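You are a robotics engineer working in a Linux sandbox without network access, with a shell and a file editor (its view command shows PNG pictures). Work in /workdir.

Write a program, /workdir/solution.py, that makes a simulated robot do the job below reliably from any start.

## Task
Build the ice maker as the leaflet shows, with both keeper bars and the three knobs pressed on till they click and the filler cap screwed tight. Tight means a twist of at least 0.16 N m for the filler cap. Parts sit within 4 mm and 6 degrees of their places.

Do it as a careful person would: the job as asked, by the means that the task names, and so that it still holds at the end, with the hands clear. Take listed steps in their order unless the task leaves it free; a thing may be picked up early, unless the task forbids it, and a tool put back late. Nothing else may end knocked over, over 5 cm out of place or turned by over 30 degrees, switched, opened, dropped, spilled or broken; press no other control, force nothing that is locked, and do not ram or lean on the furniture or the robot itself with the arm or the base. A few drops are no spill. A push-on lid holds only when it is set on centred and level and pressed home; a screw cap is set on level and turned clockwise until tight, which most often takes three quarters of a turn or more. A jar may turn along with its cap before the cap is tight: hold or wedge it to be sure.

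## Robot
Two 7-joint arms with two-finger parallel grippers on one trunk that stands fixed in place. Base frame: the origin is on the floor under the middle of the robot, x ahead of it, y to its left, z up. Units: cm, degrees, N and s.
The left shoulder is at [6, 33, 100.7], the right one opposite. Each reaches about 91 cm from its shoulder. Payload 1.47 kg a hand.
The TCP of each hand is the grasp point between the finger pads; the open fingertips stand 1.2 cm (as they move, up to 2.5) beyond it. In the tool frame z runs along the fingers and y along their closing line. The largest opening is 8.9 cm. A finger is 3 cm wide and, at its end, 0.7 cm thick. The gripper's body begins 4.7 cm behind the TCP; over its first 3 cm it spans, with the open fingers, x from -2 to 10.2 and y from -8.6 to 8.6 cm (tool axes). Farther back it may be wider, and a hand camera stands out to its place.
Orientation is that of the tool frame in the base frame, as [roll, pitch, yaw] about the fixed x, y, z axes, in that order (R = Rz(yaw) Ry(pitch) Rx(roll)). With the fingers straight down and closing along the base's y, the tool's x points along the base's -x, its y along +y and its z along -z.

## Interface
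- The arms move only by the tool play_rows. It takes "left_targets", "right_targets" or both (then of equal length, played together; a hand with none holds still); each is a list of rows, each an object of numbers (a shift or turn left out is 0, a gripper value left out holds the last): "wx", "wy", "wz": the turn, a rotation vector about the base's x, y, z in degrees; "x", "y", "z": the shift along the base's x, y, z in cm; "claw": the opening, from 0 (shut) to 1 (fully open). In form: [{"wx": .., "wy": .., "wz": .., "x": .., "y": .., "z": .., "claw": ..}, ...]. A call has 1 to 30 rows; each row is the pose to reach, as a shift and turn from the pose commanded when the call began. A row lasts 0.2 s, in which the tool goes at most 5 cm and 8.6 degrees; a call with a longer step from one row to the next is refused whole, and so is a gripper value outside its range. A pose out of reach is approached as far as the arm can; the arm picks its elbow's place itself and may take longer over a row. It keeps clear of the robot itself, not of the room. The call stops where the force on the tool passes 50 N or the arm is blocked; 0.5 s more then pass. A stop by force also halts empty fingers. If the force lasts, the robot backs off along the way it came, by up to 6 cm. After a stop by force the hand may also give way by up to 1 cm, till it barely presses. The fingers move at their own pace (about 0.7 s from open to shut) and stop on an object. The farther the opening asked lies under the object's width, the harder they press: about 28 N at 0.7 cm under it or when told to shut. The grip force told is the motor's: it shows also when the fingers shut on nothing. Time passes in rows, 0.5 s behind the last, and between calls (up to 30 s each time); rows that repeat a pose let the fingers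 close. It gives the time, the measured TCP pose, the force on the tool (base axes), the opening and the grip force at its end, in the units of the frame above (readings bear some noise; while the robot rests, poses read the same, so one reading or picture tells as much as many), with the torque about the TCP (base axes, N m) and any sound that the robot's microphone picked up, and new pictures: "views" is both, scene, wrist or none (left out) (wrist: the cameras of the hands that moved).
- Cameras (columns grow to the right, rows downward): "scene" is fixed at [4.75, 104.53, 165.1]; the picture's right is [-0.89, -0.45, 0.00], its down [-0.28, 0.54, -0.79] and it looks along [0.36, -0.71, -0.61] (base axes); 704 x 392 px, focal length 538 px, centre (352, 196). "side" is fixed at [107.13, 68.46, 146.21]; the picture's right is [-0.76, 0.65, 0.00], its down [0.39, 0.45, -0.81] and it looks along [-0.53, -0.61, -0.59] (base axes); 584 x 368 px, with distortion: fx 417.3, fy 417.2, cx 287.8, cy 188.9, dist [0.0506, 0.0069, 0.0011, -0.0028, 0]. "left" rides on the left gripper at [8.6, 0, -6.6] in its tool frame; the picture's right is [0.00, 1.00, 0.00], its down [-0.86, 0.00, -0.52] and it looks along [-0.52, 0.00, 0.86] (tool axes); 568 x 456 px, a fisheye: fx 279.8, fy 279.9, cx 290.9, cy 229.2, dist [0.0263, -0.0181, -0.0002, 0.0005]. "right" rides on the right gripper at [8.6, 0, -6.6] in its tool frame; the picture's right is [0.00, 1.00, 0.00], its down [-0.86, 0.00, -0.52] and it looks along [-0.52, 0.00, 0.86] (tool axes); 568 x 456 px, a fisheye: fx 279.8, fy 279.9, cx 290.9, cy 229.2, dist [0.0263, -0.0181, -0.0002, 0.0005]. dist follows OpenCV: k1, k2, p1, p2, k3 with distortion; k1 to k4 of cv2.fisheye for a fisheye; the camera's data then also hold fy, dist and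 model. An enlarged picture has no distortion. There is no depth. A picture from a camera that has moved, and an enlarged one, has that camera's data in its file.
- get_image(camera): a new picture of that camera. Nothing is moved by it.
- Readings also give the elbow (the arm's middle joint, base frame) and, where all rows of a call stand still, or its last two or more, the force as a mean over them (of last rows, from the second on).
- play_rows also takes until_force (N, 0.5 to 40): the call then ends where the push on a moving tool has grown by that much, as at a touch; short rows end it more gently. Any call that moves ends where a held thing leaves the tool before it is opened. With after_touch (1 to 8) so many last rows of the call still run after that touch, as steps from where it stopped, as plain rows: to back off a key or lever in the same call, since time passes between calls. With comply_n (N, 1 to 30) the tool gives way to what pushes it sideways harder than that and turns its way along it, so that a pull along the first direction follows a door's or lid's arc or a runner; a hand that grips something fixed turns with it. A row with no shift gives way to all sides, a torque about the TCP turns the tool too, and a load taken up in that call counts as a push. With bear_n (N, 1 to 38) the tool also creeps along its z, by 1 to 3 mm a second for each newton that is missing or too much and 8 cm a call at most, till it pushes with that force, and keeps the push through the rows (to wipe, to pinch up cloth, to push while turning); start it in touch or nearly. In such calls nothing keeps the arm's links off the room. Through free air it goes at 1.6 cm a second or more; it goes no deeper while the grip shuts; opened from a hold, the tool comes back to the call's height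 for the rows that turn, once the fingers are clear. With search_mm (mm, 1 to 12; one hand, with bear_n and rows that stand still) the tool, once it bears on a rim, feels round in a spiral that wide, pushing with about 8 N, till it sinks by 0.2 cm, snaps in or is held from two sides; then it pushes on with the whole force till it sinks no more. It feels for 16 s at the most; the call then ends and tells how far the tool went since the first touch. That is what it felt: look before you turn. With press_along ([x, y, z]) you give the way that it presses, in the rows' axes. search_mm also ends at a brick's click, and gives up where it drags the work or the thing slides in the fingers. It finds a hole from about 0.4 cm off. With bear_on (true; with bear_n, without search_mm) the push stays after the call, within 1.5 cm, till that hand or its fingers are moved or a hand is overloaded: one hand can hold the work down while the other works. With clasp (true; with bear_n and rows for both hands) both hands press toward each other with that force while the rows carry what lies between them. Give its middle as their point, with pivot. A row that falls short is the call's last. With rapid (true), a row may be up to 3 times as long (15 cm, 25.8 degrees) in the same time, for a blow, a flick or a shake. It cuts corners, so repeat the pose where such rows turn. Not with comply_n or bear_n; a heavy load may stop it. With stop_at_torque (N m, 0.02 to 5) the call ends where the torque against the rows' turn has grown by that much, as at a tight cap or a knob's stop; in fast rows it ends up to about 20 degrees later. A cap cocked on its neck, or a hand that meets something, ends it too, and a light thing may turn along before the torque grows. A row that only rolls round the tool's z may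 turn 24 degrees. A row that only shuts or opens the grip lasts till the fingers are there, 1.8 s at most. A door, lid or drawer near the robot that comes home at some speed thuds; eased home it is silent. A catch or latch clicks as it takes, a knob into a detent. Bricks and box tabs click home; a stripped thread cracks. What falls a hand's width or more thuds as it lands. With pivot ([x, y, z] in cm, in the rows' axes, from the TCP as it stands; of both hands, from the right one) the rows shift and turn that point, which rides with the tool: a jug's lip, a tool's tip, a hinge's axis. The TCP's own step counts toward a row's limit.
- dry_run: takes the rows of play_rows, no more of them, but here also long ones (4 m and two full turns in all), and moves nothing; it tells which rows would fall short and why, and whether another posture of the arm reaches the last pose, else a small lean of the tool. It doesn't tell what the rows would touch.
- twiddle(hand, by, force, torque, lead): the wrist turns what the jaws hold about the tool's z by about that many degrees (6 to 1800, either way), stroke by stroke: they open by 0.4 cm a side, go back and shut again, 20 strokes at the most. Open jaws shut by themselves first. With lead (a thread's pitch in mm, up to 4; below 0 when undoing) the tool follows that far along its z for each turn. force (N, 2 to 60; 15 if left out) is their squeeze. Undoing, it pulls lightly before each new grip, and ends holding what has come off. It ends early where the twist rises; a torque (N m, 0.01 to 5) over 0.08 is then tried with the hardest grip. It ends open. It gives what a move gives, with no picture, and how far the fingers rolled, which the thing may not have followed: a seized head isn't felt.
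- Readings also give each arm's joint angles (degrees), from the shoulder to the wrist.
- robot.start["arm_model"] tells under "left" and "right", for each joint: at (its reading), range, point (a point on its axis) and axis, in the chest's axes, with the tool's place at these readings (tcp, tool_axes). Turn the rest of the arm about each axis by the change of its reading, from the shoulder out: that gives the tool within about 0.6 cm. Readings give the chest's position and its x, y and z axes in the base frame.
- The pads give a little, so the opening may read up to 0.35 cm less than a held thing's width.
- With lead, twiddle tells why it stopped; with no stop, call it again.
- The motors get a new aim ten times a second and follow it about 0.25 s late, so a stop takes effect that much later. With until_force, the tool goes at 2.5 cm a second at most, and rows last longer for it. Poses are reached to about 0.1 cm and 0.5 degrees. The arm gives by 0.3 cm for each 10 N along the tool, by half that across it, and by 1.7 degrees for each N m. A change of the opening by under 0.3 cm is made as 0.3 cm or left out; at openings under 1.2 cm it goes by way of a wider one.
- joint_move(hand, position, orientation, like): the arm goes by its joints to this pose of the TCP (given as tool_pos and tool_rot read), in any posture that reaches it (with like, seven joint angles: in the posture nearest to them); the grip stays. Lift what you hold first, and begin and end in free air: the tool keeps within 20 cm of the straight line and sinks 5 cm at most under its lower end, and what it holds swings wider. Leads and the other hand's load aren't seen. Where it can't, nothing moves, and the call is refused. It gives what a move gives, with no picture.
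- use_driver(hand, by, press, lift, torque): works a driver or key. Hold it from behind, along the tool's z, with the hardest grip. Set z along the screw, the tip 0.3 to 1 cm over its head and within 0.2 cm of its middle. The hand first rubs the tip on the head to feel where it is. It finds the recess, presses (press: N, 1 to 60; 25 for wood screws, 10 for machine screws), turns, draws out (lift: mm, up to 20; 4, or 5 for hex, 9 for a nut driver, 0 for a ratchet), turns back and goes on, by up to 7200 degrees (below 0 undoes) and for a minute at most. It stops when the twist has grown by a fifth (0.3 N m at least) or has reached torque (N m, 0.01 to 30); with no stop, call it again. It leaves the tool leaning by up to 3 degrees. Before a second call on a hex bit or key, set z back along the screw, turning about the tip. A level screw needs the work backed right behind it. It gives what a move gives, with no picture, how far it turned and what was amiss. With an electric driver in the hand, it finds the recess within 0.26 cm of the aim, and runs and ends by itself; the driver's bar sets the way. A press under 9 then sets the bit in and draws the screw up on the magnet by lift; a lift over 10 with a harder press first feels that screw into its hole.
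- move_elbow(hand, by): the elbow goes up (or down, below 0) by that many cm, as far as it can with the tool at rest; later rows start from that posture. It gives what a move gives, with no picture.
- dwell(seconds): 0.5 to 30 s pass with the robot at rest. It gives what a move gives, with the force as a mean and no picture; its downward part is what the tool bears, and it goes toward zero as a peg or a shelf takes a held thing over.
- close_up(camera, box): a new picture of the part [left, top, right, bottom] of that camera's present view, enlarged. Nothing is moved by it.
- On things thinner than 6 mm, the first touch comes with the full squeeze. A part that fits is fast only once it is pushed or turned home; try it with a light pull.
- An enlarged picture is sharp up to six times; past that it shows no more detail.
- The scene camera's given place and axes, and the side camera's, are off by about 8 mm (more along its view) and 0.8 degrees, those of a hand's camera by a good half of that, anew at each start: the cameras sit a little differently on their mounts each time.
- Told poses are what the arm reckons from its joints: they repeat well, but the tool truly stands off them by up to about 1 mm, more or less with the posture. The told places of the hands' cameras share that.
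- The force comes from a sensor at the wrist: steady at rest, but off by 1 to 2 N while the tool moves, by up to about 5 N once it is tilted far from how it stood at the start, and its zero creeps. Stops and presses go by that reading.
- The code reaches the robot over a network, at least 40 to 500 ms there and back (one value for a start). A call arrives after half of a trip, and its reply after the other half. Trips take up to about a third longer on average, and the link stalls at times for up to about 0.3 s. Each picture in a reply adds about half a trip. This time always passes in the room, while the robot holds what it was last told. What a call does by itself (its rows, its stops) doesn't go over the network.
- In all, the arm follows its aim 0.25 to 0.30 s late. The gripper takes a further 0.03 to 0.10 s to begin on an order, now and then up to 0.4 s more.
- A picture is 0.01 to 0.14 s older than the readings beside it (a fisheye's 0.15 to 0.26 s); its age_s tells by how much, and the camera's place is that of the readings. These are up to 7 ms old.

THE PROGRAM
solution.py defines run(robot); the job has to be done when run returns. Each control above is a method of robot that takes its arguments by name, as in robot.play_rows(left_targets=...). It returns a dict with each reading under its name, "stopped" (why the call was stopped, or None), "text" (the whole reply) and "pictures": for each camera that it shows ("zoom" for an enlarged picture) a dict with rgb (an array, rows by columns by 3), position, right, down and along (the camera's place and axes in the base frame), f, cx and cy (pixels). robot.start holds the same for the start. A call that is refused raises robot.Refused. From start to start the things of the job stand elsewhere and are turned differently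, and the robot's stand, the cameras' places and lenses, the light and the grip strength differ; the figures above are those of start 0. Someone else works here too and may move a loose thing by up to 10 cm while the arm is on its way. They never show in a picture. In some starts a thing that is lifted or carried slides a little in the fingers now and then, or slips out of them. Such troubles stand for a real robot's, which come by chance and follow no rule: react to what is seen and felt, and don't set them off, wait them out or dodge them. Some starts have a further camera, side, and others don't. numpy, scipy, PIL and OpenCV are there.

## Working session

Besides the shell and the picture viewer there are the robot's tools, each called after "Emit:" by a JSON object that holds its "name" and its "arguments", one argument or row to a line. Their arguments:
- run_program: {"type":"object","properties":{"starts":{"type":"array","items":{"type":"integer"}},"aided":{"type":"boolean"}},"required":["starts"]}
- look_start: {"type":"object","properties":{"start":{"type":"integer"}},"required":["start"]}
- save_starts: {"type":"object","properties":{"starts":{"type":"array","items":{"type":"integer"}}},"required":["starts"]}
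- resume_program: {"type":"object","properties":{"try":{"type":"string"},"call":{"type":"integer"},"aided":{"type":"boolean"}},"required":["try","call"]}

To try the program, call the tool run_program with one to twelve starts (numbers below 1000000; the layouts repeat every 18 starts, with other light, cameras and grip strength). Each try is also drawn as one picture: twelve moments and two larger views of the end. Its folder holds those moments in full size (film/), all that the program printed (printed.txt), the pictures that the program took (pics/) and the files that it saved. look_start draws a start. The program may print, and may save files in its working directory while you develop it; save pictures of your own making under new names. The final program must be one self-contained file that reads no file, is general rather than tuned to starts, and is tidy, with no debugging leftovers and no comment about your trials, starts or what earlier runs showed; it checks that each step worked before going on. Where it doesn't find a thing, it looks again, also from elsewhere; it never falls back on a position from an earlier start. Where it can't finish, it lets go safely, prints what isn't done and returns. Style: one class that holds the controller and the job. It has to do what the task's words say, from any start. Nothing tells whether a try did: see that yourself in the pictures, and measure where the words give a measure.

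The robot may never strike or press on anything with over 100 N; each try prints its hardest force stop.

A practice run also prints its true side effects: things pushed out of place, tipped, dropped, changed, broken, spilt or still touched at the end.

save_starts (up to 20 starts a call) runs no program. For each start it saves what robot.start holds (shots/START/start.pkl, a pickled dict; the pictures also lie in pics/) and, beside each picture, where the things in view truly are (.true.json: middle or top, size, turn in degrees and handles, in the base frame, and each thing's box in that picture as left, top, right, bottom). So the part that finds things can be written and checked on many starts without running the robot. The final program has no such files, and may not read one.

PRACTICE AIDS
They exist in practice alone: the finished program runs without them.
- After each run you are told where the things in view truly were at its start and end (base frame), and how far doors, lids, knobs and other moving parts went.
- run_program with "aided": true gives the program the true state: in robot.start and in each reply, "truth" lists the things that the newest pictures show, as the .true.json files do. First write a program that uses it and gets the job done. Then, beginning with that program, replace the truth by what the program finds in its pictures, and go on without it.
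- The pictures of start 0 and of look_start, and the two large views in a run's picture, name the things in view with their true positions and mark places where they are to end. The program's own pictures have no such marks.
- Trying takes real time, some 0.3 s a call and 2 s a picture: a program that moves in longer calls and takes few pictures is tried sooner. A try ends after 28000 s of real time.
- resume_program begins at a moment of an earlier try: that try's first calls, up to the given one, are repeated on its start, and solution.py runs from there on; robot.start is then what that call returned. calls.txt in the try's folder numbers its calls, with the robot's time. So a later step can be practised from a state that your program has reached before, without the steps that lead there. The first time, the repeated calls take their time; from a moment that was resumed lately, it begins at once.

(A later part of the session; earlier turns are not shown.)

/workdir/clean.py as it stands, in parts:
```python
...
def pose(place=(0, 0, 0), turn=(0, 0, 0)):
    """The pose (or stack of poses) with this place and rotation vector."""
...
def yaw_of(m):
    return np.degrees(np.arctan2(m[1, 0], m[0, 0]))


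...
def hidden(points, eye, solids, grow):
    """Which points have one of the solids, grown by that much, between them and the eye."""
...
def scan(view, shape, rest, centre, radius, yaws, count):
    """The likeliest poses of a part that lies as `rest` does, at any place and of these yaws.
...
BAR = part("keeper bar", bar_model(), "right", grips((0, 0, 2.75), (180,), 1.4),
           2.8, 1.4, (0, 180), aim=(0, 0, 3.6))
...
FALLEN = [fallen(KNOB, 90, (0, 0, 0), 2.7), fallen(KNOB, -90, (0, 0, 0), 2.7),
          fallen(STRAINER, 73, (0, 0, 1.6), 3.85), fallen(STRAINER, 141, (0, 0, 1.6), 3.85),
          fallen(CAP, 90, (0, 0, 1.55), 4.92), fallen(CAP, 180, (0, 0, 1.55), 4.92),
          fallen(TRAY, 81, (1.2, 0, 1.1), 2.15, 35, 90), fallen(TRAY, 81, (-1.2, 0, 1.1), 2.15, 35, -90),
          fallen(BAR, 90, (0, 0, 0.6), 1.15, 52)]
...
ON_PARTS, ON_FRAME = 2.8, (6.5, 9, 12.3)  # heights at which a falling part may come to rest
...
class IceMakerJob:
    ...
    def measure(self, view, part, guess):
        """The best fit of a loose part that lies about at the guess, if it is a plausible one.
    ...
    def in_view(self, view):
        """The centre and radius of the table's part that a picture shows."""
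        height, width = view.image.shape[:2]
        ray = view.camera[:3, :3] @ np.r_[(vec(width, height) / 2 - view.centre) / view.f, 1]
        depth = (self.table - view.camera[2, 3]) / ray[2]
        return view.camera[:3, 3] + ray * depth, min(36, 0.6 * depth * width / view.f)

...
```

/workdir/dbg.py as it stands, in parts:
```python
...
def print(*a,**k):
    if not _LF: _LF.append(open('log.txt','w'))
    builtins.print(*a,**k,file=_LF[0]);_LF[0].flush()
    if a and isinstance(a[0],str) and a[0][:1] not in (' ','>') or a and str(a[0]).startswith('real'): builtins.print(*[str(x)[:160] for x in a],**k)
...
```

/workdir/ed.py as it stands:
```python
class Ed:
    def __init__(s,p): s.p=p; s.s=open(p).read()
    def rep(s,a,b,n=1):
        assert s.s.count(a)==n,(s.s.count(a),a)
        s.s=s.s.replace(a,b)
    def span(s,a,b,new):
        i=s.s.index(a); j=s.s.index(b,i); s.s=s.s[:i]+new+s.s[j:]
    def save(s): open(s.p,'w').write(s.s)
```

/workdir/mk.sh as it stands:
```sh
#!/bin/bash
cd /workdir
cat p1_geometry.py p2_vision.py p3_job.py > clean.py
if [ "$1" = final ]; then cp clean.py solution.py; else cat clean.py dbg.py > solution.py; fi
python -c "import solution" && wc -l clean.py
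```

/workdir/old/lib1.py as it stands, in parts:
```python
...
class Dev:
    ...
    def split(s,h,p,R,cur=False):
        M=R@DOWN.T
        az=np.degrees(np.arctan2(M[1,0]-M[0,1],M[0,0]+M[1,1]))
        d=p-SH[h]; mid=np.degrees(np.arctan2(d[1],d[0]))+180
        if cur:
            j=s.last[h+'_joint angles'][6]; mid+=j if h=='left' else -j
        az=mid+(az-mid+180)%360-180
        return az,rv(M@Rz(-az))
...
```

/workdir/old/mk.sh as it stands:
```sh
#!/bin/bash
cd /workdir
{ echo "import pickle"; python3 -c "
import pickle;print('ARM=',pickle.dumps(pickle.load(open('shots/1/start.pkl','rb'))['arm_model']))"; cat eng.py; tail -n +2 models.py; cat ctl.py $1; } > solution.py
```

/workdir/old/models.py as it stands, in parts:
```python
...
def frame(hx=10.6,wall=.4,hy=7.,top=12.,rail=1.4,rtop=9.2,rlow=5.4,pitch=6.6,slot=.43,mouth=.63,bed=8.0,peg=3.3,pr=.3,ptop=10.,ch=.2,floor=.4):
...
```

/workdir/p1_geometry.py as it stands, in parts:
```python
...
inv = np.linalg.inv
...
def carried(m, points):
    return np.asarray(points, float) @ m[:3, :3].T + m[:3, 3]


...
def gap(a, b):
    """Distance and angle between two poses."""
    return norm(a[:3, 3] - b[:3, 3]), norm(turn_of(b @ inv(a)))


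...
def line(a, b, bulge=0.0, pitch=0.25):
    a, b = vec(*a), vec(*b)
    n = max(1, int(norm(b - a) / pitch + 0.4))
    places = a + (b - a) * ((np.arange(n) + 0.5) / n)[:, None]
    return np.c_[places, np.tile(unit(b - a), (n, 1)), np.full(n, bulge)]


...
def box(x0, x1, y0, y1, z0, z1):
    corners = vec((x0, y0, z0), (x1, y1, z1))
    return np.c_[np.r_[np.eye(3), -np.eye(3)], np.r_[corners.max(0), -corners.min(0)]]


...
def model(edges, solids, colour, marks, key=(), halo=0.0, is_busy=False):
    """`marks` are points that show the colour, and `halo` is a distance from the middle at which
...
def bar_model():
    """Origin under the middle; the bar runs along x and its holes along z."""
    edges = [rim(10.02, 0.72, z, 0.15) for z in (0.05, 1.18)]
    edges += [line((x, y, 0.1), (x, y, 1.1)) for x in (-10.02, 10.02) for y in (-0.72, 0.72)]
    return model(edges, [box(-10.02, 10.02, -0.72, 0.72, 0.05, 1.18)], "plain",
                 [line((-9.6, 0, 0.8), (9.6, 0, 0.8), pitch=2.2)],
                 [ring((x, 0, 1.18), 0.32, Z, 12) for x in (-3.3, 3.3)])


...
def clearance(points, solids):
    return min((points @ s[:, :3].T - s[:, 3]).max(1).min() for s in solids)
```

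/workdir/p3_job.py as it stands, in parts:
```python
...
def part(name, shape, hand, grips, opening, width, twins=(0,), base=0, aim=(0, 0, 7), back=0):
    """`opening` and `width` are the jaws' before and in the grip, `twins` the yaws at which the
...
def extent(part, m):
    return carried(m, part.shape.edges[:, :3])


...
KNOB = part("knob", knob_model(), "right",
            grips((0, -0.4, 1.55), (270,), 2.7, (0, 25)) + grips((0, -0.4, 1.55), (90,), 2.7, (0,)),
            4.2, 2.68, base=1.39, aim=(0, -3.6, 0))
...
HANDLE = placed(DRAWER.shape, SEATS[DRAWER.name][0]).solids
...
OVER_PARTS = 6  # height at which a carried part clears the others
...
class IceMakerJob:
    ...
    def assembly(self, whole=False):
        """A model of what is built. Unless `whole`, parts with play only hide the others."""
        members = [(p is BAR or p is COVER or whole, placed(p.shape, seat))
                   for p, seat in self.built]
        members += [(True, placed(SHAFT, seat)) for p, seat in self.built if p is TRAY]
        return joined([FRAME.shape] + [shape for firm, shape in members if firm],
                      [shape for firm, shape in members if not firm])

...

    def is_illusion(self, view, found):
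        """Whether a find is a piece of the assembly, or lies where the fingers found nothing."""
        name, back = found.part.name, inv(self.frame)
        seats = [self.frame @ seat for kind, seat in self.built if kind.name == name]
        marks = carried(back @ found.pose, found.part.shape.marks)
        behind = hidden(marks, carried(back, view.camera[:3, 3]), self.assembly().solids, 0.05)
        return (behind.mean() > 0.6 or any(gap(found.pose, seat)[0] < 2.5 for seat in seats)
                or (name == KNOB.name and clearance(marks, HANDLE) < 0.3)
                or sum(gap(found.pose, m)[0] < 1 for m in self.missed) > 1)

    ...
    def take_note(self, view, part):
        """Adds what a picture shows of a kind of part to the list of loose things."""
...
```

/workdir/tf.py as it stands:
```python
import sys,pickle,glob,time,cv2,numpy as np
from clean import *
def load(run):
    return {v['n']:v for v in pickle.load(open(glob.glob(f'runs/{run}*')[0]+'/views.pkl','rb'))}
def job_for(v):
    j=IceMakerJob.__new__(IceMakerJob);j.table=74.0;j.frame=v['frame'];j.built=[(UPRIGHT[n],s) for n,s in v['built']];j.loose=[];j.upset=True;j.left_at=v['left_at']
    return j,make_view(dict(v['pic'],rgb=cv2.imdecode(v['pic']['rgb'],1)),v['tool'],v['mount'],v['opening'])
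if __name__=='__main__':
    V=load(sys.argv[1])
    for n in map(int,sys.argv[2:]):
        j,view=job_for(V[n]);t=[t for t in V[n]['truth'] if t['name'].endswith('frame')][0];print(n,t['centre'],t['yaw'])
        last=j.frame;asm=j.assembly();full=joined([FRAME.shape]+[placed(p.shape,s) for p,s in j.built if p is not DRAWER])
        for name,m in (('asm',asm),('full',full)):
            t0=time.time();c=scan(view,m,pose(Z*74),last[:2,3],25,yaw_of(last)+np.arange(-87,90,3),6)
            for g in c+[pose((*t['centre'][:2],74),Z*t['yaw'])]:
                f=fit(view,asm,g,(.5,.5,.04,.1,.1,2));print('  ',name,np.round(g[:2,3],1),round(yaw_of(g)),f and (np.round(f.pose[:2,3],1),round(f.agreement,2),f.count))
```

View /workdir/v/a.png

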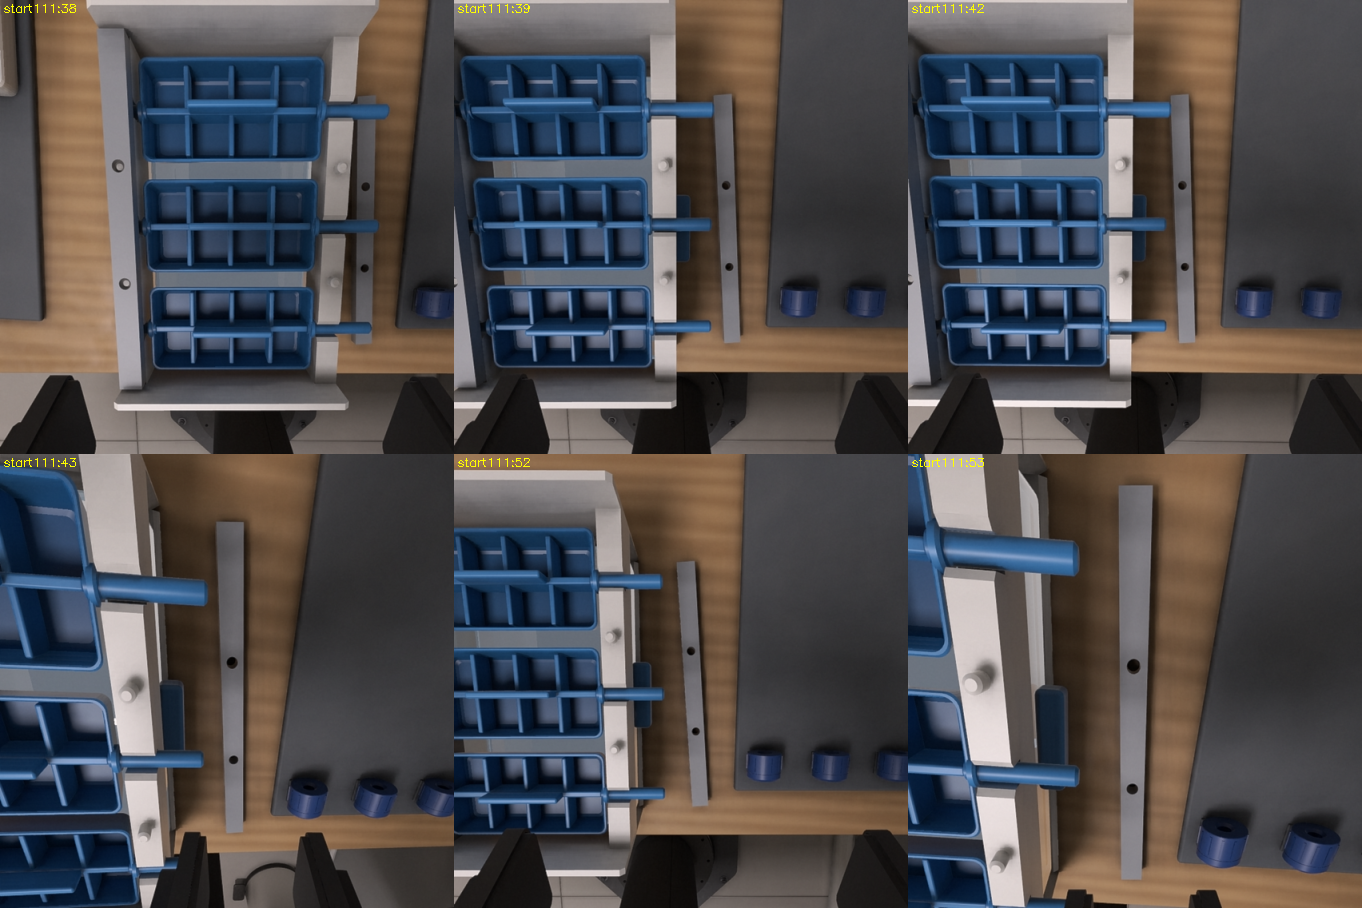

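```bash
cd /workdir; cat > m1.py <<'E'
import resource
from tf import *
def rss(): return resource.getrusage(0).ru_maxrss//1024
print('import',rss())
V=load('026_start111');print('loaded',rss())
for n in (39,42):
    j,view=job_for(V[n]);j.missed=[];print(view.image.shape)
    t=time.time()
    for way in (BAR,FALLEN[-1]):
      for h,*reg in [(0.6,*j.in_view(view)),(ON_PARTS,*j.in_view(view))]+[(h,j.frame[:2,3],13) for h in ON_FRAME]:
        for g in scan(view,way.shape,pose(Z*(74+way.base+h)),*reg,way.yaws,5):
            f=j.measure(view,way,g)
            if f: print(way is BAR,h,np.round(g[:3,3],1),round(yaw_of(g)),'->',np.round(f.pose[:3,3],1),'a%.2f n%d k%s t%.2f s%.2f'%(f.agreement,f.count,f.key,f.tint,f.score))
            elif way is BAR and h==.6: print('   none',np.round(g[:3,3],1),round(yaw_of(g)))
    print(n,rss(),time.time()-t)
E
python m1.py; free -m
```

```text
import 91
loaded 117
(568, 568, 3)
True 0.6 [47.3 -5.4 74.6] 3 -> [47.2 -5.3 74. ] a0.73 n260 k1.0 t1.00 s1.10
   none [51.1 -0.1 74.6] 0
   none [44.3 -0.1 74.6] 0
   none [34.3  4.9 74.6] 87
   none [42.1 -0.1 74.6] 0
True 2.8 [47.6 -5.1 76.8] 3 -> [47.2 -5.3 74. ] a0.73 n260 k1.0 t1.00 s1.10
True 6.5 [46.7 -4.6 80.5] 3 -> [47.1 -4.9 77.5] a0.68 n266 k0.4583333333333333 t1.00 s0.91
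True 6.5 [44.9 -4.8 80.5] 3 -> [45.1 -5.  78. ] a0.54 n272 k0.16666666666666666 t0.89 s0.75
True 9 [43.9 -0.3 83. ] 0 -> [43.8 -0.3 82.5] a0.81 n189 k0.5833333333333334 t1.00 s1.12
True 9 [36.7  1.9 83. ] 84 -> [36.9  1.  83.1] a0.60 n188 k0.375 t1.00 s0.90
True 12.3 [47.7 -0.3 86.3] 0 -> [46.9 -0.3 85.3] a0.77 n277 k0.375 t1.00 s1.04
True 12.3 [38.2  2.4 86.3] 93 -> [38.4  2.1 86.1] a0.57 n221 k0.5 t1.00 s0.88
False 0.6 [47.1 -5.4 75.3] 3 -> [47.  -4.5 80.3] a0.90 n253 k0.9 t0.89 s1.11
False 2.8 [47.6 -4.9 77.5] -177 -> [47.2 -4.7 79.6] a0.92 n260 k1.0 t1.00 s1.13
False 2.8 [35.6 -3.4 77.5] -90 -> [35.  -3.5 78. ] a0.71 n157 k0.5555555555555556 t1.00 s0.99
False 2.8 [ 35.6 -11.1  77.5] -90 -> [ 35.  -11.1  78. ] a0.69 n190 k0.0 t1.00 s0.92
False 6.5 [48.4 -4.3 81.2] 3 -> [48.7 -4.4 80.9] a0.88 n255 k1.0 t0.89 s1.19
False 9 [44.4 -4.3 83.7] 3 -> [44.  -4.3 83.9] a0.77 n260 k1.0 t0.89 s1.08
False 9 [48.4 -0.3 83.7] 0 -> [49.  -0.4 87. ] a0.90 n238 k0.7222222222222222 t0.88 s0.86
False 9 [45.7 -0.3 83.7] 0 -> [45.1 -0.5 87. ] a0.84 n275 k0.7222222222222222 t0.89 s0.81
False 9 [37.7  1.9 83.7] 90 -> [37.6  2.  83.8] a0.57 n214 k0.5555555555555556 t1.00 s0.87
False 12.3 [47.7 -0.6 87. ] 0 -> [47.7 -0.5 87.3] a0.93 n255 k1.0 t1.00 s1.29
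False 12.3 [45.4 -3.8 87. ] 3 -> [45.  -4.1 84.9] a0.75 n278 k1.0 t1.00 s1.08
False 12.3 [38.7  1.9 87. ] 90 -> [38.3  1.8 86.8] a0.54 n213 k0.9444444444444444 t1.00 s0.89
False 12.3 [42.4 -0.6 87. ] 0 -> [42.4 -0.5 87.4] a0.86 n229 k1.0 t1.00 s1.22
False 12.3 [45.4  8.9 87. ] 180 -> [45.5  9.6 86.8] a0.58 n163 kNone t0.69 s0.72
39 179 19.33535122871399
(568, 568, 3)
True 0.6 [47.2 -5.4 74.6] 3 -> [47.2 -5.4 74. ] a0.74 n269 k1.0 t1.00 s1.12
   none [51.  -0.1 74.6] 0
   none [43.7 16.1 74.6] 0
   none [41.7 16.1 74.6] 0
   none [44.  -0.1 74.6] 0
True 2.8 [47.5 -5.1 76.8] 3 -> [47.5 -5.2 76.7] a0.69 n270 k0.4583333333333333 t1.00 s1.00
True 6.5 [44.7 -4.8 80.5] 3 -> [44.  -5.1 78.3] a0.53 n274 k0.041666666666666664 t0.89 s0.76
True 6.5 [48.  -4.5 80.5] 3 -> [47.5 -5.1 77. ] a0.66 n274 k0.4166666666666667 t1.00 s0.95
True 9 [48.5 -0.3 83. ] 0 -> [47.8 -0.5 82.4] a0.89 n264 k0.3333333333333333 t1.00 s1.17
True 9 [44.2 -0.3 83. ] 0 -> [43.8 -0.5 82.6] a0.86 n267 k0.6666666666666666 t1.00 s1.19
True 9 [46.5 -4.3 83. ] 6 -> [46.1 -5.  78.2] a0.60 n274 k0.2916666666666667 t0.89 s0.75
True 12.3 [47.7 -0.5 86.3] 0 -> [47.7 -0.4 86.1] a0.75 n264 k0.3333333333333333 t1.00 s1.05
True 12.3 [38.2  2.5 86.3] 93 -> [38.5  2.3 87. ] a0.63 n213 k0.55 t1.00 s0.95
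True 12.3 [38.7 -0.5 86.3] 87 -> [38.8 -0.5 86.4] a0.51 n237 k0.375 t1.00 s0.82
False 0.6 [47.  -5.4 75.3] -177 -> [46.9 -5.3 75.4] a0.73 n262 k1.0 t1.00 s1.07
False 2.8 [47.5 -5.1 77.5] -177 -> [47.5 -4.8 79.4] a0.91 n269 k1.0 t0.89 s1.11
False 2.8 [35.5 -3.6 77.5] -90 -> [34.9 -3.4 77.8] a0.71 n168 k0.7 t1.00 s1.01
False 6.5 [48.5 -4.5 81.2] 3 -> [48.5 -4.5 80.9] a0.89 n262 k1.0 t0.89 s1.19
False 6.5 [45.  -4.8 81.2] -177 -> [45.1 -4.8 81. ] a0.85 n270 k1.0 t0.89 s1.16
False 9 [44.5 -4.5 83.7] -177 -> [44.  -4.4 84.2] a0.80 n269 k1.0 t0.89 s1.10
False 9 [48.5 -0.5 83.7] 0 -> [49.7 -0.6 86.9] a0.91 n229 k0.8888888888888888 t1.00 s0.90
False 9 [45.7 -0.5 83.7] 0 -> [45.3 -0.6 85.5] a0.76 n259 k1.0 t0.75 s0.90
False 9 [37.7  2.  83.7] 90 -> [36.9  2.3 83.7] a0.52 n172 k0.3888888888888889 t1.00 s0.78
False 12.3 [47.7 -0.5 87. ] 0 -> [47.7 -0.6 87.4] a0.92 n255 k1.0 t1.00 s1.28
False 12.3 [45.5 -3.8 87. ] 3 -> [44.9 -4.2 85.2] a0.75 n281 k0.9 t1.00 s1.07
False 12.3 [43.7 -4.  87. ] -177 -> [43.9 -4.4 84.2] a0.79 n269 k1.0 t0.89 s1.13
False 12.3 [42.5 -0.5 87. ] 0 -> [42.4 -0.6 87.4] a0.84 n229 k1.0 t1.00 s1.20
42 180 18.894622087478638
               total        used        free      shared  buff/cache   available
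Mem:            3984         385        3283          13         546        3599
Swap:              0           0           0
```

```bash
cd /workdir; cp p1_geometry.py old/p1_026.py; cp p2_vision.py old/p2_026.py; cp p3_job.py old/p3_026.py
grep -l "^keeper bar:" runs/*/log.txt | while read f; do echo $f $(grep -c "^keeper bar:" $f) $(ls $(dirname $f)/views.pkl 2>/dev/null | wc -l); done
grep -h "fit#[0-9]* keeper bar at" runs/02[3-6]*/log.txt | grep -o " t[01]\.[0-9]*" | sort | uniq -c
grep -h "c[0-9]* play_ l" runs/026_start110/log.txt | sed -n 8,22p | cut -c1-130; cat mock.py
```

```text
runs/017_start12/log.txt 1 1
runs/018_start15/log.txt 1 1
runs/021_start55/log.txt 6 1
runs/021_start56/log.txt 1 1
runs/021_start58/log.txt 5 1
runs/023_start88/log.txt 3 1
runs/023_start90/log.txt 6 1
runs/026_start111/log.txt 10 1
      1  t0.94
      2  t0.96
    190  t1.00
   c18 play_ l [71.32, 8.02, 84.2] [-179.7, -0.1, -89.8] F[0.6, -0.1, -3.5] T[0.01, -0.09, -0.01] w1.40 q[6, 60, 31, 51, -28, 74, 
   c19 play_ l [71.3, 7.96, 85.02] [-179.9, -0.3, -90.3] F[0.2, -0.2, -3.4] T[0.02, -0.16, -0.01] w1.40 q[6, 59, 31, 50, -27, 75, 
   c20 play_ l [71.29, 7.97, 84.92] [179.9, -0.5, -89.7] F[0.3, -0.5, -3.4] T[0.06, -0.14, 0.0] w1.40 q[6, 59, 31, 50, -27, 75, -5
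   c21 play_ l [71.29, 7.96, 84.92] [180.0, -0.5, -89.8] F[0.1, -0.4, -3.4] T[0.05, -0.17, 0.0] w1.40 q[6, 59, 31, 50, -27, 75, -5
   c22 play_ l [71.29, 8.01, 82.48] [-180.0, -0.1, -89.8] F[0.3, -0.2, -3.4] T[0.02, -0.14, 0.0] w1.40 q[6, 61, 31, 52, -28, 72, -
   c23 play_ l [71.24, 8.03, 82.48] [-179.9, -0.1, -90.3] F[0.0, -0.3, -0.1] T[0.04, 0.0, -0.01] w4.44 q[6, 60, 31, 52, -28, 72, -
   c24 play_ l [71.24, 8.0, 87.5] [-179.9, -0.1, -90.3] F[0.0, -0.4, -0.3] T[0.05, 0.0, -0.01] w4.44 q[7, 58, 31, 47, -27, 78, -59
   c25 play_ l [69.34, 8.77, 97.92] [-179.9, -0.1, -90.3] F[0.1, -0.2, 0.0] T[0.03, 0.02, -0.01] w4.44 q[9, 52, 31, 40, -24, 90, -
   c27 play_ l [61.07, 7.96, 95.92] [-179.7, -30.8, -0.2] F[-0.2, -1.0, -0.4] T[0.15, -0.07, 0.03] w8.89 q[-21, 17, 52, 113, -48, 
   c29 play_ l [61.1, 7.89, 98.09] [-179.7, -30.8, -0.2] F[-0.4, -1.0, -0.6] T[0.14, -0.12, 0.02] w8.89 q[-22, 15, 53, 112, -44, 3
   c31 play_ l [65.04, 11.52, 96.1] [-179.9, -5.3, 89.9] F[0.5, -0.2, -0.1] T[0.03, 0.09, 0.0] w8.89 q[5, 36, 24, 68, -19, 80, 120
   c33 play_ l [65.02, 11.54, 97.96] [-179.9, -5.3, 89.9] F[-0.1, -0.6, -0.1] T[0.08, -0.01, -0.01] w8.89 q[6, 36, 24, 66, -19, 82
   c35 play_ l [64.99, 15.62, 94.55] [-179.7, -44.9, -90.2] F[0.9, 0.2, -1.5] T[-0.15, 0.08, -0.11] w8.89 q[-22, 30, 31, 93, 34, 6
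   c37 play_ l [64.97, 15.6, 98.01] [-179.7, -44.9, -90.2] F[0.7, 0.9, -1.5] T[-0.22, 0.08, -0.1] w8.89 q[-22, 28, 31, 91, 34, 63,
   c39 play_ l [60.46, 6.26, 95.71] [-179.9, 0.1, -160.0] F[0.0, -0.4, -0.1] T[0.06, 0.01, -0.01] w8.89 q[4, 30, 28, 81, -14, 72, 
# kinematic mock of the whole job on random layouts: mock.py from to [-v]
import sys,pickle,io,contextlib,time,numpy as np,clean
from clean import *
ST=pickle.load(open('shots/12/start.pkl','rb'))
VERB='-v' in sys.argv
def layout(seed):
    r=np.random.default_rng(seed);edge=r.uniform(28,44.5);bx=edge+20;by=r.choice([-18,-23,-28]);W=[]
    odd=lambda y,p=.12:r.uniform(-180,180) if r.random()<p else y+r.normal()*2
    flip=lambda y,p=.2:y+180*(r.random()<p)+r.normal()*3
    add=lambda p,x,y,z,yaw:W.append(Record(part=p,pose=pose((x,y,z),Z*yaw),built=False))
    ty=r.uniform(30,42);tx=edge+21.5
    while True:
        f=pose((edge+r.uniform(18,28),r.uniform(2,17),74),Z*r.uniform(-180,180));ys=carried(f,FOOTPRINT)[:,1]
        if ys.max()<ty-13 and ys.min()>by+15.5: break
        ty+=.05;by-=.02
    W.append(Record(part=FRAME,pose=f,built=False))
    add(DRAWER,tx-9.5+r.normal()*1.5,ty+r.uniform(-2,8),74.8,r.choice([-90,-90,90,180])+r.normal()*9)
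    add(COVER,tx+9.5,ty+r.normal()*2,74.8,r.choice([-90,-90,90,0])+r.normal()*6)
    while clearance(carried(inv(W[2].pose),extent(DRAWER,W[1].pose)*(1,1,0)+75.5*Z),COVER.shape.solids)<1: W[2].pose[0,3]+=.3;W[1].pose[0,3]-=.3
    for k in (-1,0,1): add(TRAY,bx+8.1,by+8.8*k,74.8,flip(-90))
    add(BAR,bx-3.4,by,74.8,flip(-90));add(BAR,bx-7.6,by+r.choice([0,0,6,-6]),74.8,flip(-90))
    for k in (11.8,6.2,.6): add(KNOB,bx-13.8,by+k,76.19,odd(-90))
    add(STRAINER,bx-13.5,by-5,74.8,0);add(CAP,bx-13.5,by-11.4,74.8,0)
    return Record(things=W,edge=edge,boards=[(bx,by,17.2,14.5),(tx,ty,18.5,12.5)],rng=r)
class Robot:
    class Refused(Exception): pass
    def __init__(s,w):
        s.w=w;s.start=dict(ST);s.k=IceMakerJob.__new__(IceMakerJob);s.k.robot=s;s.k.state=ST;s.notes=[];s.job=None;s.n=0
        s.q={h:vec(*ST[h+'_joint angles']) for h in ARMS};s.o={h:8.9 for h in ARMS};s.hold={h:None for h in ARMS};s.turned=0;s.ctx=''
        s.start.update(s.reply())
    def T(s,h): return s.k.chain(h,s.q[h])[2]
    def reply(s,stopped=None,text=''):
        d={'stopped':stopped,'text':text,'chest position':ST['chest position']}
        for h in ARMS:
            t=s.T(h);d.update({h+'_tool_pos':t[:3,3].tolist(),h+'_tool_rot':Rotation.from_matrix(t[:3,:3]).as_euler('xyz',True).tolist(),h+'_gripper_width':s.o[h],h+'_joint angles':s.q[h].tolist(),h+'_contact_force':[0,0,0],h+'_torque':[0,0,.3*(s.turned>320 and s.o[h]<5)]})
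        return d
    def note(s,t):
        t=s.ctx+': '+t
        if not any(n[:len(s.ctx)+14]==t[:len(s.ctx)+14] for n in s.notes): s.notes.append(t)
        if VERB: print('   NOTE',t,file=sys.stderr)
    def ik(s,h,goal):
        lo,hi=np.transpose(ST['arm_model'][h]['range']);lo=lo+1.;hi=hi-1.;lo[3]=20;q=s.q[h].copy();start=s.T(h);d,a=gap(start,goal);n=int(max(d/2,a/6))+1
        for k in list(range(1,n+1))+[n]*6:
            g=between(start,goal,k/n);p,ax,t=s.k.chain(h,q);e=np.r_[(g-t)[:3,3]/100,np.radians(turn_of(g@inv(t)))]
            if k==n and norm(e)<1e-4: break
            Jm=np.r_[np.cross(ax,t[:3,3]-p).T/100,ax.T]
            for _ in range(3):
                dq=np.degrees(Jm.T@np.linalg.solve(Jm@Jm.T+1e-5*np.eye(6),e));bad=(q+dq<lo)|(q+dq>hi)
                if not bad.any(): break
                Jm[:,bad]=0
            q=np.clip(q+dq*min(1,20/(abs(dq).max()+1e-9)),lo,hi)
        s.q[h]=q
    def follow(s,h):
        if s.hold[h]:
            th,rel=s.hold[h];new=s.T(h)@rel
            if th.part is FRAME:
                for o in s.w.things:
                    if o.built: o.pose=new@inv(th.pose)@o.pose
            th.pose=new
    def collide(s,h):
        t=s.T(h);held=s.hold[h] and s.hold[h][0];pts=carried(t,hand_outline(s.o[h],s.o[h]))
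        if pts[:,2].min()<74: s.note('hand under table')
        mine=extent(held.part,held.pose)[::2] if held else None
        for o in s.w.things:
            if o is held or (o.built and held and held.part is FRAME) or norm((o.pose-t)[:2,3])>32: continue
            sol=o.part.shape.solids+([box(-9.9,9.9,-6.5,6.5,0,4.3)] if o.part is DRAWER and not o.built and s.ctx!='push' else [])
            if s.ctx not in('grasp','press','push','cap','letgo') and clearance(carried(inv(o.pose),pts),sol)<-.15: s.note('%s hand hits %s'%(h,o.part.name))
            if held and s.ctx.startswith('carry') and clearance(carried(inv(o.pose),mine),sol)<-.1 and not s.ctx.endswith('!'): s.note('%s hits %s'%(held.part.name,o.part.name))
        a,b=[s.k.chain(x,s.q[x])[0] for x in ARMS];A,B=[np.concatenate([np.linspace(c[3],c[5],5),np.linspace(c[5],s.T(x)[:3,3],4)[:-1]]) for c,x in ((a,'left'),(b,'right'))]
        d=norm(A[:,None]-B,axis=2).min()
        if d<13: s.note('arms near %.0f'%d)
    def claw(s,h,w):
        t=s.T(h)
        if w>1 or s.o[h]<.1 and w>0:
            if s.hold[h] and w>s.o[h]:
                th=s.hold[h][0];s.hold[h]=None;f=s.w.things[0].pose
                if th.part is FRAME: 
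                    new=levelled(th.pose,74)
                    for o in s.w.things:
                        if o.built: o.pose=new@inv(th.pose)@o.pose
                    th.pose=new
                else:
                    seat=min(SEATS[th.part.name],key=lambda m:gap(f@m,th.pose)[0])
                    if gap(f@seat,th.pose)[0]<(11 if th.part is DRAWER else 1.5):
                        th.built=True;th.pose=f@(pose((0,-9.5,.2)) if th.part is DRAWER else seat)
                    else: th.pose=levelled(th.pose,74.8+th.part.base)
            if not s.hold[h]: s.o[h]=w
        elif not s.hold[h]:
            if s.ctx=='cap': s.o[h]=4.92;return
            s.o[h]=0
            if s.ctx=='grasp':
                th=min((o for o in s.w.things if o.part.name==s.want.name),key=lambda o:gap(o.pose,t)[0]);s.hold[h]=th,inv(t)@th.pose;s.want is th.part or s.note('HEMMED %s %s yaw %.0f'%(th.part.name,(inv(s.w.things[0].pose)@th.pose)[:3,3].round(1),yaw_of(th.pose)));s.o[h]=th.part.width
    def play_rows(s,left_targets=None,right_targets=None,**kw):
        s.n+=1
        for h,rows in (('left',left_targets),('right',right_targets)):
            if not rows: continue
            t0=s.T(h);last=t0
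            gs=[shifted(pose(t0[:3,3],[r.get(k,0) for k in('wx','wy','wz')])@shifted(t0,-t0[:3,3]),[r.get(k,0) for k in 'xyz']) for r in rows]
            for g in gs:
                d,a=gap(last,g);roll=a>1 and abs(unit(turn_of(g@inv(last)))@g[:3,2])>.99;last=g
                if d>5 or a>(24 if roll else 8.6): s.note('refused');raise s.Refused('long step')
            for r,g in zip(rows,gs):
                if 'claw' in r: s.claw(h,r['claw']*8.9)
                if not is_near(s.T(h),g,.005,.02):
                    s.ik(h,g);s.follow(h);s.collide(h)
                if s.ctx=='cap' and 'bear_n' in kw:
                    s.turned+=4
                    if s.turned>320 and 'stop_at_torque' in kw: return s.reply('tight')
                if not is_near(s.T(h),g,.5,2): s.note('short %s q%s at %s'%(h,s.q[h].round().astype(int).tolist(),g[:3,3].round(1)));break
            if VERB: print('  ',s.ctx,h,s.T(h)[:3,3].round(1),round(heading_of(s.T(h))),s.q[h].round(),file=sys.stderr)
        if s.ctx=='push' and 'until_force' in kw: s.w.things[1].pose=s.w.things[0].pose@pose(.5*Z)
        return s.reply(text='heard: click' if s.ctx=='press' else '')
    def joint_move(s,hand,position,orientation,like):
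        s.q[hand]=vec(*like);return s.reply()
class Job(IceMakerJob):
    def overview(s,*a,**k): return IceMakerJob.overview(s,*a,**k)
    def look(s,hand,points,margin): return Record(tool=s.tool(hand))
    def truth(s,part): return [Record(part=part,pose=t.pose@(pose(turn=Z*180) if part is FRAME and s.flip else pose()),score=1.2,key=None) for t in s.robot.w.things if t.part is part and not t.built]
    def spot(s,view,part,regions,count): return s.truth(part)
    def measure(s,view,part,guess): return min(s.truth(part),key=lambda t:gap(t.pose,guess)[0],default=None)
    def in_view(s,view): return 0,0
    def faces_right(s,views):
        if s.flip and len(views)==4: s.flip=False;return False
        return True
    def chart(s,view):
        w=s.robot.w;g=s.grid;s.seen[:]=True;b=g[...,0]>w.edge
        for x,y,hx,hy in w.boards: b&=~((abs(g[...,0]-x)<hx)&(abs(g[...,1]-y)<hy))
        s.bare[:]=b&~s.covered(w.things[1].pose,10,7)
    def calibrate(s,hand,angles): return [s.view_frame(hand,*a) for a in angles]
    def track(s,*a,**k): return True
    def find_frame(s,hand): pass
    def measure_held(s,view): pass
    def check_seat(s,*a): pass
def ctx(name,label):
    f=getattr(IceMakerJob,name)
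    def g(s,*a,**k):
        old=s.robot.ctx;s.robot.ctx=label(s,*a) if callable(label) else label
        if name=='grasp': s.robot.want=a[0]
        try: return f(s,*a,**k)
        finally: s.robot.ctx=old
    setattr(Job,name,g)
for n,l in dict(grasp='grasp',press_home='press',push_drawer_home='push',screw_cap='cap',let_go='letgo',carry=lambda s,*a:'carry '+s.held.part.name,hover=lambda s,p,*a:'hover '+p.name,insert_knob='knob',insert_drawer='drawer',park='park',overview='overview',view_frame='viewframe').items(): ctx(n,l)
def run1(seed):
    w=layout(seed);r=Robot(w);j=Job(r);j.flip=w.rng.random()<.15
    clean.blueness=lambda im:np.zeros(1);Record.__class__
    def fit(view,shape,guess,*a,**k):
        return Record(pose=w.things[1].pose if shape is DRAWER.shape else guess,agreement=1,tint=1,score=1)
    clean.fit=fit;look=Job.look;Job.look=lambda s,h,*a:Record(tool=s.tool(h),image=None)
    o=io.StringIO();t=time.time()
    with contextlib.redirect_stdout(o): j.run()
    out=o.getvalue().strip().split('\n');f=layout(seed).things[0].pose
    print(seed,'edge %.0f F(%.0f,%.0f,%.0f)'%(w.edge,*f[:2,3],yaw_of(f)),'ok' if len(out)==1 and 'built' in out[0] else sorted(set(out),key=out.index),r.notes or '','%.0fs'%(time.time()-t),flush=True)
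if __name__=='__main__':
    for seed in range(int(sys.argv[1]),int(sys.argv[2])): run1(seed)
```

```bash
cd /workdir; cat > e3.py <<'E'
from ed import Ed
e=Ed('p1_geometry.py')
e.rep('''    return model(edges, [box(-10.02, 10.02, -0.72, 0.72, 0.05, 1.18)], "plain",
                 [line((-9.6, 0, 0.8), (9.6, 0, 0.8), pitch=2.2)],
''','''    marks = [line((a, 0, 0.8), (b, 0, 0.8), pitch=0.45) for a, b in ((-9.7, -4), (-2.7, 2.7), (4, 9.7))]
    return model(edges, [box(-10.02, 10.02, -0.72, 0.72, 0.05, 1.18)], "plain", marks,
''')
e.save()
e=Ed('p3_job.py')
e.rep('''        """Whether a find is a piece of the assembly, or lies where the fingers found nothing."""
        name, back = found.part.name, inv(self.frame)
''','''        """Whether a find is a piece of the assembly, hangs in the air, or lies where the fingers
        have found nothing."""
        name, back, solids = found.part.name, inv(self.frame), self.assembly().solids
''')
e.rep('''        behind = hidden(marks, carried(back, view.camera[:3, 3]), self.assembly().solids, 0.05)
        return (behind.mean() > 0.6 or any(gap(found.pose, seat)[0] < 2.5 for seat in seats)
                or (name == KNOB.name and clearance(marks, HANDLE) < 0.3)
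''','''        behind = hidden(marks, carried(back, view.camera[:3, 3]), solids, 0.05)
        points = extent(found.part, back @ found.pose)
        is_high = points[:, 2].min() > OVER_PARTS - 1.5
        is_borne = self.is_over_frame(found.part, found.pose) and clearance(points, solids) < 1
        return (behind.mean() > 0.6 or any(gap(found.pose, seat)[0] < 2.5 for seat in seats)
                or (is_high and not is_borne)
                or (name == BAR.name and is_high and found.tint < 0.94)
                or (name == KNOB.name and clearance(marks, HANDLE) < 0.3)
''')
e.rep('''    def is_illusion(self, view, found):
''','''    def is_over_frame(self, part, m):
        x, y, _ = extent(part, inv(self.frame) @ m).mean(0)
        return abs(x) < 10.6 and -9.8 < y < 7

    def is_illusion(self, view, found):
''')
e.save()
E
PYTHONPATH=/workdir python e3.py; ./mk.sh
cat > m2.py <<'E'
from tf import *
for run in sys.argv[1:]:
  V=load(run);L=open(glob.glob(f'runs/{run}*')[0]+'/log.txt').read().split('\n')
  import re
  ns=[int(re.search(r'spot#(\d+)',l)[1]) for l in L if 'spot#' in l]
  ns=[n for n in ns if V[n]['left_at'] is not None and V[n]['wide'] and sum(p=='tray' for p,_ in V[n]['built'])==3 and sum(p=='keeper bar' for p,_ in V[n]['built'])<2]
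  if '111' in run: ns=[33,39,45,52,55,58,61,64]
  for n in ns:
    j,view=job_for(V[n]);j.missed=[];j.take_note(view,BAR)
    print(run,n,'TRUTH',[(t['centre'],t['yaw'],t['tilt']) for t in V[n]['truth'] if t['name'].endswith('bar')],'frame',np.round(j.frame[:2,3],1))
    for t in j.loose: print('     ',t.part is BAR,np.round(t.pose[:3,3],1),round(yaw_of(t.pose)),'a%.2f t%.2f s%.2f'%(t.agreement,t.tint,t.score),flush=True)
E
(python m2.py 026_start111 021_start56 023_start88 > /tmp/a.txt 2>&1 &  python m2.py 021_start55 021_start58 023_start90 > /tmp/b.txt 2>&1; wait); cat /tmp/a.txt /tmp/b.txt
```

```text
1815 clean.py
026_start111 33 TRUTH [([47.2, 12.3, 83.8], -180.0, 0), ([47.3, -5.2, 74.6], -176.0, 0)] frame [47.2  5.9]
      False [48.7 -0.4 87.3] 0 a0.92 t0.94 s1.23
      True [43.8 -0.3 82.5] 0 a0.83 t1.00 s1.14
026_start111 39 TRUTH [([47.2, 12.3, 83.8], -180.0, 0), ([47.3, -5.2, 74.6], -176.0, 0)] frame [47.2  5.9]
      True [43.8 -0.3 82.6] 0 a0.84 t1.00 s1.16
      True [47.2 -5.3 74. ] 4 a0.73 t1.00 s1.10
026_start111 45 TRUTH [([47.2, 12.3, 83.8], -180.0, 0), ([47.3, -5.2, 74.6], -176.0, 0)] frame [47.2  6. ]
      True [43.7 -0.4 82.5] 0 a0.86 t1.00 s1.17
      True [47.2 -5.4 74. ] 4 a0.75 t1.00 s1.13
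026_start111 52 TRUTH [([47.2, 12.6, 83.8], -180.0, 0), ([47.3, -5.2, 74.6], -176.0, 0)] frame [47.2  6.2]
      True [47.2 -5.3 74. ] 4 a1.00 t1.00 s1.36
      True [40.6 -5.8 74. ] 4 a0.77 t0.84 s1.06
026_start111 55 TRUTH [([47.2, 13.0, 83.8], -180.0, 0), ([47.3, -5.2, 74.6], -176.0, 0)] frame [47.2  6.6]
      True [47.3 -5.4 74. ] 4 a0.73 t1.00 s1.11
      True [43.9  0.3 82.4] 0 a0.80 t1.00 s1.11
026_start111 58 TRUTH [([47.2, 13.0, 83.8], -180.0, 0), ([47.3, -5.2, 74.6], -176.0, 0)] frame [47.2  6.8]
      True [43.8  0.3 82.6] 0 a0.82 t1.00 s1.15
      False [51.5  9.6 75.5] 90 a0.93 t1.00 s1.14
026_start111 61 TRUTH [([47.2, 13.0, 83.8], -180.0, 0), ([47.3, -5.2, 74.6], -176.0, 0)] frame [47.2  6.8]
      True [47.2 -5.3 74. ] 4 a0.82 t1.00 s1.19
      False [46.2 11.2 86.8] -180 a0.99 t1.00 s1.18
026_start111 64 TRUTH [([47.2, 13.7, 83.8], -180.0, 0), ([47.3, -5.2, 74.6], -176.0, 0)] frame [47.2  7.3]
      False [43.1 10.4 75.5] 90 a0.92 t1.00 s1.24
      True [47.2 -5.4 74. ] 4 a0.75 t1.00 s1.12
021_start56 45 TRUTH [([61.4, -20.3, 75.4], -98.0, 0), ([57.5, -22.7, 75.4], -89.0, 0)] frame [57.   6.1]
      True [ 57.5 -22.7  74.8] 91 a0.97 t1.00 s1.31
      True [ 61.4 -20.3  74.8] 82 a0.96 t1.00 s1.29
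      True [ 57.4 -16.2  74.8] 91 a0.73 t0.98 s1.04
023_start90 45 TRUTH [([56.6, 11.3, 83.8], 179.0, 0), ([56.5, 0.8, 83.4], 179.0, 0)] frame [56.5  5.1]
      True [56.5  0.8 83. ] -1 a0.98 t1.00 s1.34
      False [48.3  1.4 86.7] 93 a0.70 t1.00 s1.04
023_start90 48 TRUTH [([56.6, 11.3, 83.8], 179.0, 0), ([56.5, 0.8, 83.4], 179.0, 0)] frame [56.5  5.1]
      True [56.5  0.8 83. ] -1 a0.98 t1.00 s1.34
      False [55.5 10.4 86.4] 179 a0.98 t1.00 s1.17
023_start90 51 TRUTH [([56.6, 11.3, 83.8], 179.0, 0), ([56.5, 0.8, 83.4], 179.0, 0)] frame [56.5  5.1]
      True [56.5  0.8 83. ] -1 a0.98 t1.00 s1.35
      False [55.6 10.4 86.4] 179 a0.99 t1.00 s1.27
023_start90 54 TRUTH [([56.6, 11.3, 83.8], 179.0, 0), ([56.5, 0.8, 83.4], 179.0, 0)] frame [56.5  5.1]
      True [56.5  0.8 82.9] -1 a0.99 t1.00 s1.37
      True [52.7 -1.1 82.5] -1 a0.78 t0.97 s1.08
023_start90 57 TRUTH [([56.6, 11.3, 83.8], 179.0, 0), ([56.5, 0.8, 83.4], 179.0, 0)] frame [56.5  5.1]
      True [56.5  0.8 83. ] -1 a0.98 t1.00 s1.35
      False [55.6 10.5 86.3] 179 a0.94 t1.00 s1.17
023_start90 64 TRUTH [([56.7, 11.5, 83.8], 179.0, 0), ([56.6, 1.0, 83.4], 179.0, 0)] frame [56.6  5.3]
      True [56.6  1.1 82.8] -1 a0.96 t1.00 s1.33
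      False [47.1  0.2 83.6] 87 a0.75 t0.99 s1.08
023_start90 77 TRUTH [([57.1, 12.1, 83.8], 179.0, 0), ([56.8, 1.7, 83.4], 179.0, 0)] frame [57.   5.8]
      False [62.5 22.  75.3] 171 a0.99 t1.00 s1.11
      False [57.  22.8 75.4] 171 a0.96 t1.00 s1.08
023_start90 79 TRUTH [([57.1, 12.1, 83.8], 179.0, 0), ([56.8, 1.7, 83.4], 179.0, 0)] frame [57.   5.8]
023_start90 86 TRUTH [([57.1, 12.1, 83.8], 179.0, 0), ([56.8, 1.7, 83.4], 179.0, 0)] frame [57.1  5.8]
      False [57.1 21.6 77.6] 171 a0.86 t1.00 s0.98
      False [61.7 20.9 77.6] 171 a0.82 t1.00 s0.94
```

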